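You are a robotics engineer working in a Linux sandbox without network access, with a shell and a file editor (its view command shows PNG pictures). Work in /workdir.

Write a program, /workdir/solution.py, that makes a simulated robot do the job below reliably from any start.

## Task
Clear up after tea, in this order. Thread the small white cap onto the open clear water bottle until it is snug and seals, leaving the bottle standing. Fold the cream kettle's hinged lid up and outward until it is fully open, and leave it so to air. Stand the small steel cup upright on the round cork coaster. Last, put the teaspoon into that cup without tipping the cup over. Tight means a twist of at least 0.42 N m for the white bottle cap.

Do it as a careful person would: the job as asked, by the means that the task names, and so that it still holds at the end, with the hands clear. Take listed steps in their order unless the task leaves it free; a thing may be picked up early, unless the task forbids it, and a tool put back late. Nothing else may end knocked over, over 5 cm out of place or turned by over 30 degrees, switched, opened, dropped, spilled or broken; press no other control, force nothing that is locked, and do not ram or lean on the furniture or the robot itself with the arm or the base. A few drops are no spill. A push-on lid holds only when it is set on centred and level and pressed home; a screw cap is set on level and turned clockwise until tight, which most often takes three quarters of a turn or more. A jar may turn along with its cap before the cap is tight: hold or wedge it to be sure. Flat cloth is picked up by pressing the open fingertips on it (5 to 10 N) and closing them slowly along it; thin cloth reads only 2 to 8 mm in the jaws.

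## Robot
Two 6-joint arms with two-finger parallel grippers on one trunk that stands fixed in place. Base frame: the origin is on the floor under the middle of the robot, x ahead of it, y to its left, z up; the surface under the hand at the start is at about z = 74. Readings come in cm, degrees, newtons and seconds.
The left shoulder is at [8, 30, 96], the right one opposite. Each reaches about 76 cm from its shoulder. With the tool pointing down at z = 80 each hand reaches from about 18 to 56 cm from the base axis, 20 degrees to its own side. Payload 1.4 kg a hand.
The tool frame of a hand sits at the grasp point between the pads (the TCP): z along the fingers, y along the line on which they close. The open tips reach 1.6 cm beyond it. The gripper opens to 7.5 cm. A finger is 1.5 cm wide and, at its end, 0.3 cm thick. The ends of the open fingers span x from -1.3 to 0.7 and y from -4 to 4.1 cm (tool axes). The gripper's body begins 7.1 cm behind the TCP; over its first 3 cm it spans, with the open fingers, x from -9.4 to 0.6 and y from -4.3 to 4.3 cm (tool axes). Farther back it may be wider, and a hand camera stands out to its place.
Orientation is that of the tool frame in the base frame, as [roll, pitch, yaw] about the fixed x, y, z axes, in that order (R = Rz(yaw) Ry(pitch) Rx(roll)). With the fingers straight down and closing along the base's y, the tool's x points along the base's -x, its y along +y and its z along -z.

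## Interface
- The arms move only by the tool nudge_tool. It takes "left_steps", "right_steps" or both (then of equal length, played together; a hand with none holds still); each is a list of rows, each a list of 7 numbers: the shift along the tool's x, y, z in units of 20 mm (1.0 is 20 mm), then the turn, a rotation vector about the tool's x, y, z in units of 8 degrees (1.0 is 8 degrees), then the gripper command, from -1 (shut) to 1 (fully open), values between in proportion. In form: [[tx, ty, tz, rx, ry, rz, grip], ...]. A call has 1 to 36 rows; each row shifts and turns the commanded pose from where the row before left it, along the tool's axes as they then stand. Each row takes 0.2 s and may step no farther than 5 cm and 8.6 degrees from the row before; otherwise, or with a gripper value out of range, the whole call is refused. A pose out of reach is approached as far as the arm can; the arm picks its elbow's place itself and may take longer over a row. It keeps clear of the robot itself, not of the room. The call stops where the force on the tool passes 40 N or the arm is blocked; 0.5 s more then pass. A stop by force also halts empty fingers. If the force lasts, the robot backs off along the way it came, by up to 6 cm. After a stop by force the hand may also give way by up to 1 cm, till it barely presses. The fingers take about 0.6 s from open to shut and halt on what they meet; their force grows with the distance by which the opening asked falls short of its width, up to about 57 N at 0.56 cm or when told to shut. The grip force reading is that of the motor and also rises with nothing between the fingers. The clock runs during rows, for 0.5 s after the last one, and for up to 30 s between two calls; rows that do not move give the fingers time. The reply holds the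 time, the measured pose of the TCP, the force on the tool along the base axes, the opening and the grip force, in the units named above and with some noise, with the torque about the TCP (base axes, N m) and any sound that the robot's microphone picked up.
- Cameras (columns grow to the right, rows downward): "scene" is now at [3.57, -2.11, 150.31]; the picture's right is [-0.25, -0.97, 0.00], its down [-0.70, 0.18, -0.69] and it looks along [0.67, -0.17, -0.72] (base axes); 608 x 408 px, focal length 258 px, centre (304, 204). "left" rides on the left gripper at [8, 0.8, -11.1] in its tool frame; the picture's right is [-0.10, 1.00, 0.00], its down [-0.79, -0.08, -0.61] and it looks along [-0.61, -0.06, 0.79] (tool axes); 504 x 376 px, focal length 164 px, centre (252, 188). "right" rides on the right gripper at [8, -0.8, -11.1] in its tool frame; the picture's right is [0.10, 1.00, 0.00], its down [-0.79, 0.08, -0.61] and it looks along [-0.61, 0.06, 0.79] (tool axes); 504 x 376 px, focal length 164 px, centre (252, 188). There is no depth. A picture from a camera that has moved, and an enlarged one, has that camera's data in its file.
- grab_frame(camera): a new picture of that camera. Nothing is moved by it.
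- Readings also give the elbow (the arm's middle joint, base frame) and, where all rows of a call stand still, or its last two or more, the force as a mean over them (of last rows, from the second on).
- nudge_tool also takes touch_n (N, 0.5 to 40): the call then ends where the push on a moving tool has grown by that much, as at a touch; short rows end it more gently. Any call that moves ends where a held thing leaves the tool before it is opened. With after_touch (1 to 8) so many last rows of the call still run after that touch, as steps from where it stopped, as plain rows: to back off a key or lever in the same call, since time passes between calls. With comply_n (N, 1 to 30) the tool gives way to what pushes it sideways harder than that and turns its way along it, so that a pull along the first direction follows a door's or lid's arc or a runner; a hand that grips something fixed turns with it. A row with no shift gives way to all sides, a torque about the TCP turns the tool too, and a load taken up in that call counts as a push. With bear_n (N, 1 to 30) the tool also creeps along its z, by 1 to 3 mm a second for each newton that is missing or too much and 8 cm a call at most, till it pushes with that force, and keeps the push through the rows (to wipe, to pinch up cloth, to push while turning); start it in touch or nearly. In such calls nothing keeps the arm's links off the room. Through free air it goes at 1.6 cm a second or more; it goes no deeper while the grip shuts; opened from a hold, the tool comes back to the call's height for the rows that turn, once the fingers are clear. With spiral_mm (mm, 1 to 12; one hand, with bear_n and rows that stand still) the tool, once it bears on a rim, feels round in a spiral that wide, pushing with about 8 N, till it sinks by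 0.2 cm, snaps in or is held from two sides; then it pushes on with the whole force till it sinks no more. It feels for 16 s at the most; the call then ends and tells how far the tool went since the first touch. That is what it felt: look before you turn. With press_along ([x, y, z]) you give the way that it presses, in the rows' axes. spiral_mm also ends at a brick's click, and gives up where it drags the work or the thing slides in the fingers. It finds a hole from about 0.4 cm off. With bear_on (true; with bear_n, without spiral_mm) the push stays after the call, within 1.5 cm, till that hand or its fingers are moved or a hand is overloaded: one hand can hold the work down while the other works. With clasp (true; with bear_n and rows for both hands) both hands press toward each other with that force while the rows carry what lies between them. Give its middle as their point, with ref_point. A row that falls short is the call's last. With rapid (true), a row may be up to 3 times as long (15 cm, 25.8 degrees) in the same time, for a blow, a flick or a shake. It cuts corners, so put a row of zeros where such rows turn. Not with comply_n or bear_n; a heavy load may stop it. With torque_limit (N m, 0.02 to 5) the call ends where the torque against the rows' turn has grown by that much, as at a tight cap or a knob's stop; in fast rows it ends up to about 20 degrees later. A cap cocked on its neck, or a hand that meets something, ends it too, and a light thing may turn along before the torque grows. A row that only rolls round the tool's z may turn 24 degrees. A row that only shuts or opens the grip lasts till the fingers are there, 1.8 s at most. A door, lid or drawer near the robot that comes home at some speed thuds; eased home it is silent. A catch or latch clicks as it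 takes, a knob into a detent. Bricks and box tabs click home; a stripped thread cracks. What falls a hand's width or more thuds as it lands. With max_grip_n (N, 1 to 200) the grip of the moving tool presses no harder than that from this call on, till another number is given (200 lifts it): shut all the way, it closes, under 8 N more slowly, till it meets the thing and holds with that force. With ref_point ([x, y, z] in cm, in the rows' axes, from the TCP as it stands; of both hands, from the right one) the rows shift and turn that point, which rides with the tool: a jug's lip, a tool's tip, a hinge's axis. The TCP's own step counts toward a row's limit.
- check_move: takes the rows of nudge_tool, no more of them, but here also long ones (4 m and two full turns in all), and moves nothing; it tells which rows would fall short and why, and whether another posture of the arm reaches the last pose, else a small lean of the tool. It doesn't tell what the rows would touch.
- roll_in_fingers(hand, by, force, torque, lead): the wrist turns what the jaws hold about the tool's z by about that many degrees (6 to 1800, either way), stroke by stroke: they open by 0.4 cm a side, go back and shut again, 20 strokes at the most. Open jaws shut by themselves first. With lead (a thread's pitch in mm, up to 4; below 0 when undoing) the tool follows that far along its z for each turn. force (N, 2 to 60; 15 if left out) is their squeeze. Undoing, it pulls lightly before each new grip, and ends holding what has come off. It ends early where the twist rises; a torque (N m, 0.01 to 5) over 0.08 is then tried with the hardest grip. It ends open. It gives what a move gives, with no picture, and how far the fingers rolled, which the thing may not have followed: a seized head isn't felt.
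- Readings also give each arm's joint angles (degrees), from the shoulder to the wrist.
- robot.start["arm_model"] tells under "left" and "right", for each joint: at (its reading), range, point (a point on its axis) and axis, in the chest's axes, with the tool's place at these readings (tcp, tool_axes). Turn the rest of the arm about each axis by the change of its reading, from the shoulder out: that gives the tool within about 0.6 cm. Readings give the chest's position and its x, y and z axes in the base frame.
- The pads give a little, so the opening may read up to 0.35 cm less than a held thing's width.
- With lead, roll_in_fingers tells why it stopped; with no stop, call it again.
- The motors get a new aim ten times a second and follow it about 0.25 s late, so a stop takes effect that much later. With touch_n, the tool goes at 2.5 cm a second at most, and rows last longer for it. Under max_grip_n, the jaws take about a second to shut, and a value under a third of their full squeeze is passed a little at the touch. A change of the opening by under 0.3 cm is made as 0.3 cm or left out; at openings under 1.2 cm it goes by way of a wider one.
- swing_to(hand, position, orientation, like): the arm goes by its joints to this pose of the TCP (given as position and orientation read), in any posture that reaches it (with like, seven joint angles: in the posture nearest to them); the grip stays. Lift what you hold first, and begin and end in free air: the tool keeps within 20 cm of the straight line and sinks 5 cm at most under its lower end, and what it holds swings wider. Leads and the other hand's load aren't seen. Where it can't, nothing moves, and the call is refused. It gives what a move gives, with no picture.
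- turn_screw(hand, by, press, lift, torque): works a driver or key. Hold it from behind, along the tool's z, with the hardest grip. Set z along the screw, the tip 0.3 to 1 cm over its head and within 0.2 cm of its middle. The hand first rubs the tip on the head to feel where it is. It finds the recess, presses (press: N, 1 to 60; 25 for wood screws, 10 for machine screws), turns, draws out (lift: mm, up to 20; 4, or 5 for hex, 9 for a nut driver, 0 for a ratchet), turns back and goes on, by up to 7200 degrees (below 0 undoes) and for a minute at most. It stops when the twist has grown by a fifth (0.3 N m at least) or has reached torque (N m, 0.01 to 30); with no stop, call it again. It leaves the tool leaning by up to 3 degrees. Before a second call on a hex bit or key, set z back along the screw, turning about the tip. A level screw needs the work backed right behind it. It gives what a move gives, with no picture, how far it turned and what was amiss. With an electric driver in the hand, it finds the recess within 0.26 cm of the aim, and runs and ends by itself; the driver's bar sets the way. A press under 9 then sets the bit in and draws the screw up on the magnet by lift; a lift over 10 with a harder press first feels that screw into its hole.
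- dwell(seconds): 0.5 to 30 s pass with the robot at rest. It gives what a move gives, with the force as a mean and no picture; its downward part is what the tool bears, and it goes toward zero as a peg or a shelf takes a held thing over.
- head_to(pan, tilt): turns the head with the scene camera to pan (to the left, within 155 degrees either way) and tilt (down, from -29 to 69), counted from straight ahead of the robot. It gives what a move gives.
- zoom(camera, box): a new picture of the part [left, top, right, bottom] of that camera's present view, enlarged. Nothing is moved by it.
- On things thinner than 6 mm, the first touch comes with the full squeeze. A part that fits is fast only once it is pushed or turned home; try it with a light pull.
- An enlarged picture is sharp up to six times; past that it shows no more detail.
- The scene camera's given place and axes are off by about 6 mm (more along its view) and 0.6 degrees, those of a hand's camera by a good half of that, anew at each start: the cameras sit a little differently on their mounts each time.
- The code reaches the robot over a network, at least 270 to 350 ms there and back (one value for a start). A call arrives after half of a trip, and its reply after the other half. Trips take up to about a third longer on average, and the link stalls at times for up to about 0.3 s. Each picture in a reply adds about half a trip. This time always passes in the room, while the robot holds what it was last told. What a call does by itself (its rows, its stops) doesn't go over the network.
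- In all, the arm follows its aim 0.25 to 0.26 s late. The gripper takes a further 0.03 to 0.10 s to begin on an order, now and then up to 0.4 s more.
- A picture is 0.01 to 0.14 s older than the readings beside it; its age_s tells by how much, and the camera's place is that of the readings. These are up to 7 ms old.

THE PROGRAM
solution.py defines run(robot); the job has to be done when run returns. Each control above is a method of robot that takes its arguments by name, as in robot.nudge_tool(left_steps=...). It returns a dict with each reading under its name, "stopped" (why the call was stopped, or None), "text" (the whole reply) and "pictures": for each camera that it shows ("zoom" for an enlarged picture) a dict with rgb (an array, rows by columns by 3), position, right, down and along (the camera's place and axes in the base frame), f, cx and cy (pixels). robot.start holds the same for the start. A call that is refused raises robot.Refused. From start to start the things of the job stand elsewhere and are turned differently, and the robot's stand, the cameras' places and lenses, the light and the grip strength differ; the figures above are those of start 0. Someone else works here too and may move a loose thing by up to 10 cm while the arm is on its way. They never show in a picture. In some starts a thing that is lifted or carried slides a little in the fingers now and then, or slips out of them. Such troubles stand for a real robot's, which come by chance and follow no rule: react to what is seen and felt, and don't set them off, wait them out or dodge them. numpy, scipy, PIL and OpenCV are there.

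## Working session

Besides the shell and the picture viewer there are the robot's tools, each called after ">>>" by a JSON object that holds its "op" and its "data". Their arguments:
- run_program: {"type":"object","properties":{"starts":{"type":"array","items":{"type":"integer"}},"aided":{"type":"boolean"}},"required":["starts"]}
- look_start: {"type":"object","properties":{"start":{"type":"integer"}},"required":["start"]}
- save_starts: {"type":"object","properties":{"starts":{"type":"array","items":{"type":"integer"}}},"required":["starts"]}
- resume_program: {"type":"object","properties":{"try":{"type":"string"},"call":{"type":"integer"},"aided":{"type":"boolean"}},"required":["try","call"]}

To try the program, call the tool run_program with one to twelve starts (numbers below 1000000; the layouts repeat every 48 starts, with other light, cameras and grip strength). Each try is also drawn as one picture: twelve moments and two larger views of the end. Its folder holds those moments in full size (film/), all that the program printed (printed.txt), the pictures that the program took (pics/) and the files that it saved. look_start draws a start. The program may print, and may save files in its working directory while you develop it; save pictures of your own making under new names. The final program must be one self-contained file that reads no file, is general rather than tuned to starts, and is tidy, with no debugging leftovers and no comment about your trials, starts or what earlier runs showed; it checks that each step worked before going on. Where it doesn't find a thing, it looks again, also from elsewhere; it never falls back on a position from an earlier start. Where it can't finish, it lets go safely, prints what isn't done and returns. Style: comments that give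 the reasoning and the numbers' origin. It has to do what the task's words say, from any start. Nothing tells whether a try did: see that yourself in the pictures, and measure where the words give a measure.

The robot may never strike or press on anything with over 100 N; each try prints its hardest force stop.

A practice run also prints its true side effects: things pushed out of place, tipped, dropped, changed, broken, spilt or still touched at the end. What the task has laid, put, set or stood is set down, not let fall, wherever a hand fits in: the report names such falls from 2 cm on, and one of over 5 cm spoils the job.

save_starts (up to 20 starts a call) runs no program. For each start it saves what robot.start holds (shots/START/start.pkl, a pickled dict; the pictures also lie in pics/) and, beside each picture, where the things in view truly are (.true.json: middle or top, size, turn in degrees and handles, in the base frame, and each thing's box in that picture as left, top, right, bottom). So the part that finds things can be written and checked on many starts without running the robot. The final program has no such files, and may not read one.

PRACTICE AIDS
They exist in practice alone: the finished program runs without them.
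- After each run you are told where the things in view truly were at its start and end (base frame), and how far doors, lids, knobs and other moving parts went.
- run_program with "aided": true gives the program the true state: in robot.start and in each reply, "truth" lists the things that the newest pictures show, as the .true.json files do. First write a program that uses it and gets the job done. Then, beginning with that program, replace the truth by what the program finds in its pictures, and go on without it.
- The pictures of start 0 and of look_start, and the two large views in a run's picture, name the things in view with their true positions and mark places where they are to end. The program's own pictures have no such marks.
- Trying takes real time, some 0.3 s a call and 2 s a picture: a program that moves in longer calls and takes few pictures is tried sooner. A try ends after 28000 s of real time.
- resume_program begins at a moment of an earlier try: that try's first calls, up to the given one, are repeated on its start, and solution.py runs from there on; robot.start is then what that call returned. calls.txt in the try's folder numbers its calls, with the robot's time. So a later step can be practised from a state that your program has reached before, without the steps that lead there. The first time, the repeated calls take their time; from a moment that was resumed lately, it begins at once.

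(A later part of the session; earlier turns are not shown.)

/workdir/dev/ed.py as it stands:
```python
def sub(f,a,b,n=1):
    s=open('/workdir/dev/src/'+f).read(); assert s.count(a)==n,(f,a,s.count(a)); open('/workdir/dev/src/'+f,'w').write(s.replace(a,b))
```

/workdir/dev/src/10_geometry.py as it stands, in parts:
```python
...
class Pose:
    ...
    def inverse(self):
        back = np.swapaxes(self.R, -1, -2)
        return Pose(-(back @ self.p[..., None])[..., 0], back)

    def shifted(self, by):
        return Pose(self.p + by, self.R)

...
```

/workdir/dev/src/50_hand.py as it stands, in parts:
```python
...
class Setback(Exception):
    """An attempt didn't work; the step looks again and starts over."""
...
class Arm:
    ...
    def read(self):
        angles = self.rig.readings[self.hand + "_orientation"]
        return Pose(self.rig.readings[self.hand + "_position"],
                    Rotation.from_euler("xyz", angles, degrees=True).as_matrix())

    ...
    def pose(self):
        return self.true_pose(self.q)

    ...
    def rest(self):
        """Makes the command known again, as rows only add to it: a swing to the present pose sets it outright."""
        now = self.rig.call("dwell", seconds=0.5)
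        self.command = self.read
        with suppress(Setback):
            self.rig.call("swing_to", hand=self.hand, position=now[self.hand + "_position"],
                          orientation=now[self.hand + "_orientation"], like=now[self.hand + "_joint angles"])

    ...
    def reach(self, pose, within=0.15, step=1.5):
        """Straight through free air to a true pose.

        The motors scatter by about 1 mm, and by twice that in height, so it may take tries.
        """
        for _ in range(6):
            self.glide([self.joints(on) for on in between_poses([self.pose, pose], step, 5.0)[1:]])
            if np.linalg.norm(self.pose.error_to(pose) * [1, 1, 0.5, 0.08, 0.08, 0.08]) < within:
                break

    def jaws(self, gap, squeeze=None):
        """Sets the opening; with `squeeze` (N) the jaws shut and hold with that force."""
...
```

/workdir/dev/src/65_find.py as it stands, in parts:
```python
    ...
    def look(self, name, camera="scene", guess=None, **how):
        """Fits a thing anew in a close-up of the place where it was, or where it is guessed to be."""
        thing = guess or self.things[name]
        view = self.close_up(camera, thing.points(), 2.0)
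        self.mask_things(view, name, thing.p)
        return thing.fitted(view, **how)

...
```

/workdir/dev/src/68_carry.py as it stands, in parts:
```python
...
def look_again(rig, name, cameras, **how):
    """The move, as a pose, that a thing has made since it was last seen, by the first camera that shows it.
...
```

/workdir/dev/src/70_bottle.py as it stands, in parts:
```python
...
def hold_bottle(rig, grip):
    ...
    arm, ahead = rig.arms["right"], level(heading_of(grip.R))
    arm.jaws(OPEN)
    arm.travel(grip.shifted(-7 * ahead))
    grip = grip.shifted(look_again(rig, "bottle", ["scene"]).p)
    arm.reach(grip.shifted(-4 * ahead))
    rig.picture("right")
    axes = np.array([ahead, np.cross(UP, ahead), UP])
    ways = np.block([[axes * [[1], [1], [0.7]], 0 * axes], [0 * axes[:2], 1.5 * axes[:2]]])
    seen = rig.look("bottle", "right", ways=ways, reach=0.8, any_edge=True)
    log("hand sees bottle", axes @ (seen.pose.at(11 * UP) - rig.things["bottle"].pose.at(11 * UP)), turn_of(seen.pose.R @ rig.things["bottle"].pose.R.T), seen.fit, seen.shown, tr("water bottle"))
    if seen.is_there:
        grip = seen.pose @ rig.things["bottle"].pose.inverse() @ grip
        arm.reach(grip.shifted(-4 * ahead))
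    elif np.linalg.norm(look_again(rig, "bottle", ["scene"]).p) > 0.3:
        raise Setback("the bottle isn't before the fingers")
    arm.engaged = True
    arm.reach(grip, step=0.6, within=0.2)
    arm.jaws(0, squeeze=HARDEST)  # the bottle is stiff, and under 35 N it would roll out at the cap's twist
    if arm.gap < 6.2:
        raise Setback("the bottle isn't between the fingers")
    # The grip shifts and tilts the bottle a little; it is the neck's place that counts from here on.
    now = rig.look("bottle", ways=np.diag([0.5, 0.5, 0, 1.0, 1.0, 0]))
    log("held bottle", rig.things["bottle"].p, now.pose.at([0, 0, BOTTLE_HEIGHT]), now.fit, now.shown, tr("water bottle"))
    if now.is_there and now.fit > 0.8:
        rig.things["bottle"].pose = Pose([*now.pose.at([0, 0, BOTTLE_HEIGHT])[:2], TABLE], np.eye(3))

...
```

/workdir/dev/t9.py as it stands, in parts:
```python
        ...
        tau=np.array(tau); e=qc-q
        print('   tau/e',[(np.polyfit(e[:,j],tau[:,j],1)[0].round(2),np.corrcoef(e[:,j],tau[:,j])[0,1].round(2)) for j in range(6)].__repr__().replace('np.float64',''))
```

```bash
cd /workdir && python3 - <<'E'
exec(open('dev/ed.py').read())
sub('50_hand.py','''0.08, 0.08, 0.08]) < within:
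                break
''','''0.08, 0.08, 0.08]) < within:
                return
        self.rest()  # if something holds the hand, the tries have wound up its command
''')
sub('70_bottle.py','''    seen = rig.look("bottle", "right", ways=ways, reach=0.8, any_edge=True)
''','''    seen = max((rig.look("bottle", "right", ways=ways, reach=reach, any_edge=True) for reach in (0.4, 0.8)),
               key=lambda thing: thing.fit)
''')
sub('70_bottle.py','''    if seen.is_there:
        grip = seen.pose @ rig.things["bottle"].pose.inverse() @ grip
        arm.reach(grip.shifted(-4 * ahead))
    elif np.linalg.norm(look_again(rig, "bottle", ["scene"]).p) > 0.3:
        raise Setback("the bottle isn't before the fingers")
    arm.engaged = True
    arm.reach(grip, step=0.6, within=0.2)
''','''    if not seen.is_there and np.linalg.norm(look_again(rig, "bottle", ["scene"]).p) > 0.3:
        raise Setback("the bottle isn't before the fingers")
    if seen.fit > 0.35:  # before a bright wall, one side of the clear bottle may not show
        grip = seen.pose @ rig.things["bottle"].pose.inverse() @ grip
        arm.reach(grip.shifted(-4 * ahead))
    arm.engaged = True
    arm.reach(grip, step=0.6, within=0.35)  # finer corrections would only roll the bottle along a finger
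''')
E
f=runs/049_start96/log.txt; grep "^stroke\|^in hand cap\|^again cap\|  ring\|^seat\|^held" $f | cut -c1-150; n=$(grep -n "^seat" $f | head -1 | cut -d: -f1); sed -n "$((n-8)),$((n+8))p" $f | cut -c1-130; for d in runs/04[05-9]*/log.txt; do echo $(grep "^in hand cap" $d | tail -1 | sed 's/np.float64//g' | cut -c13-75) $(grep "^seat" $d | tail -1) $(grep "^stroke" $d | awk '{s+=$3}END{print s}'); done | grep seat;  python3 dev/pick.py "049_start96:'see_load' in by and 'set_cap_on' in by" "049_start114:'see_load' in by and 'set_cap_on' in by"
```

```text
held bottle [46.14  2.31 74.  ] [46.13  2.3  91.9 ] 1.0 0.74 
again cap left [55.9  16.11 74.  ] [55.88 16.11 74.  ] 1.0 1.0 
again cap left [55.88 16.11 74.  ] [55.92 16.12 74.  ] 1.0 1.0 
in hand cap 4.18 [np.float64(1.0), np.float64(1.0)] 0.6 [-0.05 -0.09  0.13 -0.    0.    0.  ] [55.75 16.1  76.46] 
in hand cap 4.18 [np.float64(0.91), np.float64(0.91)] 0.62 [-0.02 -0.04  0.04  0.   -0.   -0.  ] [46.15  2.16 94.11] 
  ring 60 [ 0.08  0.28 -1.32]
seat 60 [ 0.01 -0.03 -1.28]
stroke -1.0 105.0 0.01 [0.05 0.07 0.07] 4.18 
stroke -1.0 104.55 0.09 [ 0.23  0.29 -0.12] 4.21 
stroke -1.0 104.83 0.09 [ 0.15  0.21 -0.06] 4.21 
stroke -1.0 104.62 0.04 [ 0.17  0.28 -0.11] 4.21 
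stroke -1.0 105.02 0.08 [ 0.49  0.35 -0.28] 4.23 
stroke -1.0 104.56 0.08 [ 0.42  0.5  -0.14] 4.21 
stroke -1.0 104.13 0.08 [ 0.08  0.45 -0.28] 4.21 
stroke -1.0 104.23 0.05 [0.18 0.23 0.08] 4.21 
stroke -1.0 21.61 0.79 [ 0.13  0.52 -0.13] 4.18 
stroke -1.0 5.19 0.78 [ 0.11  0.4  -0.23] 4.21 
in hand cap 4.18 [np.float64(1.0), np.float64(1.0)] 0.6 [-0.05 -0.09  0.13 -0.    0.    0.  ] [55.75 16.1  76.46] 
  #80 120.7 l n=13 [45.04  2.27 95.93] F [0.8, -0.2, 1.4] T [0.0, 0.08, -0.04] g 4.18 41.9  
in hand cap 4.18 [np.float64(0.91), np.float64(0.91)] 0.62 [-0.02 -0.04  0.04  0.   -0.   -0.  ] [46.15  2.16 94.11] 
  #82 122.4 l n=2 [45.02  2.34 94.26] F [1.3, -0.2, 2.7] T [0.02, 0.06, -0.05] g 4.18 42.3  
  #83 123.8 l n=3 [45.    2.42 93.51] F [0.7, 0.1, 0.8] T [-0.03, 0.08, -0.04] g 4.18 42.5  
  #84 125.6 l n=4 [45.17  2.87 92.42] F [-1.3, -1.0, 0.4] T [0.01, -0.09, 0.1] g 4.18 42.4  
  ring 60 [ 0.08  0.28 -1.32]
  #85 126.7 l n=1 [45.08  2.59 92.43] F [7.6, -4.7, 1.9] T [0.02, 0.11, -0.05] g 4.18 42.3  
seat 60 [ 0.01 -0.03 -1.28]
  #86 127.8 l n=1 [45.08  2.6  92.41] F [4.2, -3.2, 2.1] T [0.02, 0.03, -0.01] g 4.18 42.4  
  #87 129.1 l n=1 [45.08  2.59 92.41] F [1.9, -2.0, 0.8] T [0.03, 0.03, -0.04] g 5.6 0.1  
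  #88 130.3 l n=2 [45.29  2.49 92.6 ] F [-6.4, 6.1, -1.5] T [-0.06, -0.01, -0.06] g 5.6 0.1  
  #89 131.3 l n=1 [45.36  2.18 92.75] F [-2.7, 4.0, -1.3] T [0.01, -0.01, -0.02] g 5.6 0.1  
  #90 132.9 l n=1 [45.47  2.17 92.81] F [-0.7, 0.5, -0.3] T [0.02, -0.01, 0.02] g 4.18 43.7 {'max_grip_n': 45} 
  #91 134.6 l n=4 [45.55  2.43 92.78] F [3.7, -2.7, 3.0] T [0.01, -0.01, 0.08] g 4.18 43.2  
  #92 136.0 l n=3 [45.59  2.55 92.77] F [3.9, -3.8, 4.8] T [0.02, -0.02, 0.06] g 4.18 43.3  
  #93 137.4 l n=3 [45.63  2.69 92.78] F [4.0, -3.5, 5.0] T [0.0, 0.01, 0.1] g 4.18 43.5  
4.2 [(0.89), (0.36)] 0.7 [ 0.01 0.03 -0.02 0. -0. 0. ] seat 60 [-0.02 0.15 -0.87] 449.18
4.2 [(0.97), (0.47)] 0.67 [-0.03 -0.02 0.02 -0. -0. -0. ] seat 240 [-0.19 0.11 -0.71] 454.42
4.19 [(0.89), (0.89)] 0.65 [ 0. 0. -0.01 -0. -0. -0. seat 120 [-0.04 0.08 -0.92] 441.71
4.17 [(0.97), (0.44)] 0.61 [-0.02 -0.07 0.03 0. 0. 0. seat 60 [ 0.06 0.12 -0.74] 438.12
4.18 [(1.0), (0.95)] 0.4 [-0.01 -0. 0. 0. 0. 0. ] seat 60 [ 0.05 0.01 -0.82] 438.78
4.18 [(0.94), (0.91)] 0.61 [-0.02 -0.04 0.01 -0. -0. -0. seat 60 [ 0.08 -0.01 -0.96] 444.26
4.19 [(0.96), (0.96)] 0.44 [ 0.01 -0.01 -0.02 0. 0. -0. seat 60 [ 0.22 0.01 -0.88] 448.2
4.18 [(0.97), (1.0)] 0.5 [-0.11 -0.01 0.17 -0. -0. -0. ] seat 60 [ 0.09 0.22 -1. ] 455.55
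4.19 [(1.0), (1.0)] 0.67 [-0.05 0. 0.05 0. 0. -0. ] seat 60 [-0.31 -0.05 -0.74] 455.58
4.18 [(1.0), (1.0)] 0.59 [-0.01 0. 0.01 -0. 0. -0. ] seat 60 [-0.02 0.16 -0.81] 441.64
4.18 [(1.0), (0.61)] 0.69 [ 0.01 0.02 -0.02 0. -0. -0. ] seat 180 [-0.18 0.19 -0.77] 449.75
4.2 [(0.97), (0.97)] 0.6 [-0.05 -0.02 0.07 -0. 0. 0. ] seat 60 [ 0.15 0.04 -0.96] 466.59
4.17 [(0.88), (0.85)] 0.61 [-0.05 0.02 0.05 0. -0. 0. seat 60 [ 0.18 0.12 -0.82] 454
4.2 [(0.94), (0.94)] 0.53 [-0.07 -0.04 0.08 -0. 0. 0. ] seat 120 [ 0.17 0.1 -1.14] 446.7
4.19 [(0.92), (0.88)] 0.44 [-0. -0.02 -0.01 -0. -0. 0. seat 60 [ 0.08 0.11 -1.02] 445.21
4.16 [(0.85), (0.69)] 0.68 [ 0.01 -0.06 -0.01 -0. 0. -0. seat 60 [-0.16 -0.1 -0.94] 450.46
4.21 [(0.67), (0.55)] 0.63 [ 0.03 -0.13 -0.12 0. 0. 0. seat 120 [-0.04 0.35 -1.07] 461.35
4.2 [(0.8), (0.85)] 0.3 [ 0.01 -0.02 -0.01 0. -0. 0. ] [ seat 60 [ 0.05 0.04 -0.89] 445.58
4.17 [(0.92), (0.96)] 0.42 [-0.01 -0.03 0.03 0. -0. 0. seat 60 [-0.21 0.11 -0.87] 451.95
4.17 [(0.79), (0.82)] 0.61 [-0.03 0. 0.03 0. -0. 0. seat 60 [ 0.06 0.1 -0.97] 453.94
4.16 [(1.0), (0.97)] 0.47 [-0.08 0. 0.07 -0. 0. -0. ] seat 120 [ 0.21 0.1 -1. ] 460.98
4.18 [(0.88), (0.66)] 0.64 [ 0.06 -0.04 -0.05 -0. 0. -0. seat 300 [-0.38 0.16 -0.88] 457.06
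4.17 [(0.94), (0.88)] 0.58 [-0.03 -0.01 0.02 -0. -0. 0. seat 60 [ 0.04 0.05 -0.98] 448.76
4.19 [(0.81), (0.81)] 0.56 [-0.03 0. 0.05 0. 0. 0. seat 60 [-0.09 0.1 -0.85] 441.91
4.17 [(0.9), (0.9)] 0.53 [-0.05 -0.05 0.06 -0. -0. -0. ] seat 60 [ 0.24 -0.07 -0.91] 452.56
4.16 [(1.0), (1.0)] 0.48 [-0.05 -0.07 0.04 0. 0. -0. ] seat 120 [ 0.15 0.09 -0.96] 449
4.14 [(0.84), (0.5)] 0.64 [ 0.1 -0.04 -0.12 0. 0. 0. ] seat 60 [-0.13 0.11 -0.89] 445.2
4.19 [(0.79), (0.88)] 0.58 [-0.01 -0. 0.03 -0. -0. 0. seat 120 [-0.1 0.15 -0.83] 446.33
4.19 [(0.69), (0.44)] 0.69 [-0.01 0.01 0.02 0. 0. 0. seat 60 [-0.15 0.1 -0.88] 440.51
4.19 [(0.97), (0.53)] 0.67 [ 0. -0.02 -0.03 0. -0. -0. seat 60 [-0. -0. -0.7] 433.79
4.19 [(1.0), (0.64)] 0.61 [ 0.28 -0.04 -0.35 -0. 0. -0. ] seat 60 [-0.15 0.09 -0.67] 438.61
4.16 [(0.54), (0.83)] 0.8 [ 0.07 0.01 0.39 0. 0. -0. ] seat 180 [-0.53 0.31 -1.28] 448.77
4.18 [(0.91), (0.91)] 0.62 [-0.02 -0.04 0.04 0. -0. -0. seat 60 [ 0.01 -0.03 -1.28] 863.74
4.19 [(0.94), (0.64)] 0.65 [-0.01 -0.03 0.01 0. 0. -0. seat 120 [ 0.14 0.13 -0.75] 450.28
4
```

View /workdir/dev/v.png

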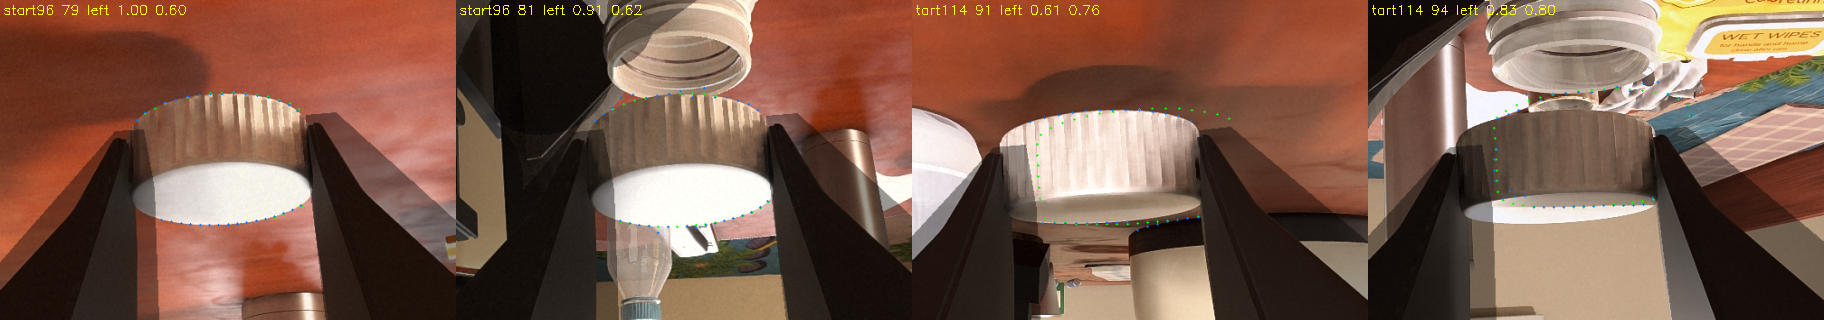

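```bash
cd /workdir && f=runs/049_start114/log.txt; n=$(grep -n "^again cap" $f | head -1 | cut -d: -f1); sed -n "$((n-3)),$((n+22))p" $f | cut -c1-170
```

```text
  #72 114.0 l n=1 [27.27 38.31 96.91] F [-1.2, -0.3, -0.9] T [0.02, -0.03, -0.02] g 6.5 0.1  
  #73 120.7 l n=29 [62.95 17.46 82.36] F [7.7, 0.8, -0.2] T [0.03, 0.04, 0.05] g 6.5 0.0  
  #74 121.9 l n=1 [62.36 17.77 81.48] F [15.7, -0.6, -1.4] T [-0.06, 0.13, 0.05] g 6.5 0.1  
again cap left [62.57 16.67 74.  ] [62.65 16.64 74.  ] 1.0 1.0 
  #77 124.3 l n=2 [62.5  17.7  79.01] F [-9.8, 0.3, 2.1] T [0.0, 0.09, 0.03] g 6.5 0.0  
  #78 125.3 l n=1 [62.79 17.52 78.59] F [10.0, 1.1, -0.2] T [-0.22, 0.24, -0.11] g 6.5 0.1  
  #79 126.4 l n=1 [62.62 17.88 78.49] F [6.7, -0.8, 0.9] T [-0.09, 0.14, 0.0] g 6.5 0.0  
  #80 127.5 l n=1 [62.47 17.69 78.27] F [-10.3, 1.1, 0.7] T [-0.14, 0.19, 0.02] g 6.48 0.1  
again cap left [62.65 16.64 74.  ] [62.58 16.6  74.  ] 1.0 1.0 
  #83 130.4 l n=5 [62.67 17.78 76.67] F [-2.8, 1.8, 3.2] T [-0.24, 0.3, -0.02] g 6.5 0.1  
  #84 131.7 l n=2 [62.61 17.92 75.9 ] F [0.7, 2.4, 2.1] T [-0.28, 0.33, -0.02] g 6.48 0.0  
  #85 132.8 l n=1 [62.6  17.87 75.74] F [6.8, 2.0, 1.1] T [-0.26, 0.33, -0.05] g 6.48 0.0  
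  #86 134.0 l n=1 [62.62 17.9  75.6 ] F [14.8, 0.9, -0.1] T [-0.28, 0.39, 0.02] g 6.47 0.0  
  #87 135.1 l n=1 [62.5  17.87 75.55] F [9.8, 2.1, -1.2] T [-0.37, 0.23, -0.13] g 6.48 0.1  
  #88 136.6 l n=1 [62.5  18.05 75.74] F [14.4, 2.7, -1.8] T [-0.23, 0.27, -0.11] g 6.48 0.1  
  #89 138.3 l n=1 [61.9  17.5  75.81] F [9.5, 0.7, 0.5] T [-0.03, 0.11, 0.02] g 4.16 44.6 {'max_grip_n': 45} 
  #90 139.9 l n=4 [60.98 17.63 77.52] F [4.5, 0.4, -3.2] T [-0.01, 0.02, 0.0] g 4.16 44.3  
in hand cap 4.16 [np.float64(0.61), np.float64(0.57)] 0.76 [-0.09 -0.01 -0.14 -0.    0.    0.  ] [61.57 16.77 75.84] 
  #92 146.8 l n=27 [54.07 10.9  94.05] F [4.8, -2.8, 1.5] T [0.0, 0.08, -0.07] g 4.16 43.9  
  #93 148.0 l n=2 [54.7  11.28 95.36] F [9.2, -5.3, 2.4] T [-0.01, 0.17, -0.09] g 4.16 44.8  
in hand cap 4.16 [np.float64(0.54), np.float64(0.83)] 0.8 [ 0.07  0.01  0.39  0.    0.   -0.  ] [55.47 12.37 93.22] 
  #95 149.6 l n=1 [54.57 11.31 94.27] F [6.1, -3.9, 1.7] T [0.1, 0.05, -0.04] g 4.16 44.7  
  #96 150.7 l n=1 [54.62 11.26 94.55] F [5.8, -4.8, 0.6] T [-0.02, 0.03, -0.02] g 4.16 44.3  
  #97 152.1 l n=3 [54.72 11.25 94.06] F [1.3, -1.4, 1.1] T [0.03, 0.05, 0.01] g 4.16 43.9  
  #98 153.8 l n=4 [54.29 11.25 93.79] F [6.4, -6.9, 4.0] T [0.09, 0.11, 0.07] g 4.16 44.5  
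  ring 60 [-0.18 -0.26 -0.27]
```

```bash
cd /workdir && wc -l dev/src/*.py && cat dev/build.sh && cat dev/src/68_carry.py
```

```text
   14 dev/src/00_head.py
  125 dev/src/10_geometry.py
   98 dev/src/20_arm.py
  156 dev/src/30_view.py
  187 dev/src/40_things.py
  307 dev/src/50_hand.py
  118 dev/src/60_rig.py
   85 dev/src/65_find.py
  110 dev/src/68_carry.py
  224 dev/src/70_bottle.py
  172 dev/src/75_kettle.py
  124 dev/src/80_cup.py
   66 dev/src/85_run.py
   52 dev/src/90_debug.py
 1838 total
#!/bin/bash
# build.sh final | build.sh extra.py...
cd /workdir
if [ "$1" = final ]; then cat dev/src/[0-8]*.py | grep -v '^ *log(' | grep -v '# dev$' > solution.py; else cat dev/src/*.py "$@" > solution.py; fi
python3 -m py_compile solution.py && wc -l solution.py


# ---------------------------------------------------------------------------- taking and carrying

TIP = np.array([-0.3, 0.0, 1.1])  # the middle of the pads' last centimetre, in tool axes


def best_of(margin, cost, what, least=0.3):
    """The candidate with the best trade of margin (up to 2 cm) against cost."""
    score = np.where(margin > least, np.minimum(margin, 2.0) - cost, -np.inf)
    if not np.isfinite(score.max()):
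        raise Setback(f"there is no safe way to {what}")
    return score.argmax()


def pinch(point, heading, lean, bank=0.0):
    """The pose whose fingers straddle `point` and reach down to its height, no lower."""
    angle = np.radians(lean)
    above = 0.5 * np.cos(angle) + 1.0 * np.abs(np.sin(angle))  # from TIP to the ends' lowest corner
    return placing(TIP, point + np.asarray(above)[..., None] * UP, aim(heading, lean, bank))


def look_again(rig, name, cameras, **how):
    """The move, as a pose, that a thing has made since it was last seen, by the first camera that shows it.

    If it is missed, or has moved by more than a nudge, that calls for a new plan.
    """
    before, has_left = rig.things[name], False
    for camera in cameras:
        if camera != "scene":
            rig.sight(rig.arms[camera])
        now = rig.look(name, camera, **how)
        log("again", name, camera, before.p, now.p, now.fit, now.shown, tr(NAMES[name]))
        has_left = has_left or now.is_gone
        if now.is_there:
            rig.things[name], has_left = now, before.pose.distance(now.pose, per_degree=0.15) > 1.5
            break
    if has_left:
        rig.spot(name, cameras[0])
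        raise Setback(f"the {name} isn't where it was")
    return rig.things[name].pose @ before.pose.inverse()


def take(rig, arm, name, grip, gap, widths, squeeze):
    """Picks a thing up from above, watching it on the way down. Held, it keeps the jaws between `widths`."""
    arm.jaws(gap)
    arm.travel(grip.shifted(6 * UP))
    grip = look_again(rig, name, [arm.hand, "scene"]) @ grip
    arm.reach(grip.shifted(2.6 * UP), within=0.2)  # the fingertips are just above even the cup's rim
    grip = look_again(rig, name, [arm.hand, "scene"]) @ grip
    arm.engaged = True
    arm.reach(grip, step=0.6)
    arm.jaws(0, squeeze)
    if not widths[0] < arm.gap < widths[1]:
        raise Setback(f"the {name} isn't between the fingers")
    home = rig.things.pop(name).pose
    arm.load = Load(name, arm.pose.inverse() @ home, home, arm.gap)
    arm.slide(arm.pose.shifted(3 * UP), step=0.8)
    see_load(rig, arm)


def see_load(rig, arm):
    """Sees how the load has slid or swung between the pads, and notes that."""
    load, tool = arm.load, arm.pose
    pose = tool @ load.held
    x, y, z = tool.R.T
    swing = np.r_[np.radians(np.cross(y, pose.p - tool.at(TIP))), y]
    swing *= load.shape is not CAP  # its outline hardly shows a swing, and the neck will level it
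    ways = np.array([0.5 * np.r_[x, 0, 0, 0], 0.15 * np.r_[y, 0, 0, 0], 0.5 * np.r_[z, 0, 0, 0], 5 * swing])
    view = rig.close_up(arm.hand, Thing(load.shape, pose).points(), 2.0)
    fits = [Thing(load.shape, pose.shifted(-drop * UP)).fitted(view, ways, 0.6, any_edge=True) for drop in (0, 0.8)]
    now = fits[1] if fits[1].fit > fits[0].fit + 0.1 else fits[0]
    log("in hand", load.name, arm.gap, [round(f.fit, 2) for f in fits], now.shown, load.held.error_to(tool.inverse() @ now.pose), now.p, tr(NAMES[load.name]))
    if now.fit > 0.75:
        load.held = tool.inverse() @ now.pose


def set_down(rig, arm, place):
    """Lowers the load from just above a place till it stands there, and lets go."""
    load = arm.load
    end = place @ load.held.inverse()
    arm.reach(end.shifted(1.0 * UP))
    arm.slide(end.shifted(-0.4 * UP), step=0.3)  # the soft joints make some 4 N of the 4 mm
    arm.withdraw(min(arm.gap + 2.4, OPEN))
    rig.things[load.name] = Thing(load.shape, place)


def put_back(rig, arm):
    """Sets the load down where it was taken or, if something has come to stand there, near by."""
    load = arm.load
    dx, dy = grid(range(-12, 13, 2), range(-12, 13, 2))
    places = Pose(load.home.p * [1, 1, 0] + np.column_stack([dx, dy, 0 * dx + TABLE]), about(2, 0 * dx) @ load.home.R)
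    posts = [post for thing in rig.things.values() for post in thing.posts()]
    free = np.min([gap_to_posts(places.at([x, 0, 0]), posts) - radius for x, radius, _ in load.shape.posts], 0)
    above = (places @ load.held.inverse()).shifted(3 * UP)
    k = best_of(np.minimum(free, arm.margin(above)), 0.3 * np.hypot(dx, dy), f"put the {load.name} back")
    arm.travel(above[k])
    see_load(rig, arm)
    set_down(rig, arm, places[k])


def clear_hands(rig):
    """Puts back what a hand carries, lets go of what it holds, and parks both arms."""
    for arm in rig.arms.values():
        if arm.load:
            put_back(rig, arm)
        if arm.engaged:
            arm.withdraw(min(arm.gap + 2.4, OPEN))
    for arm in rig.arms.values():
        arm.park()
```

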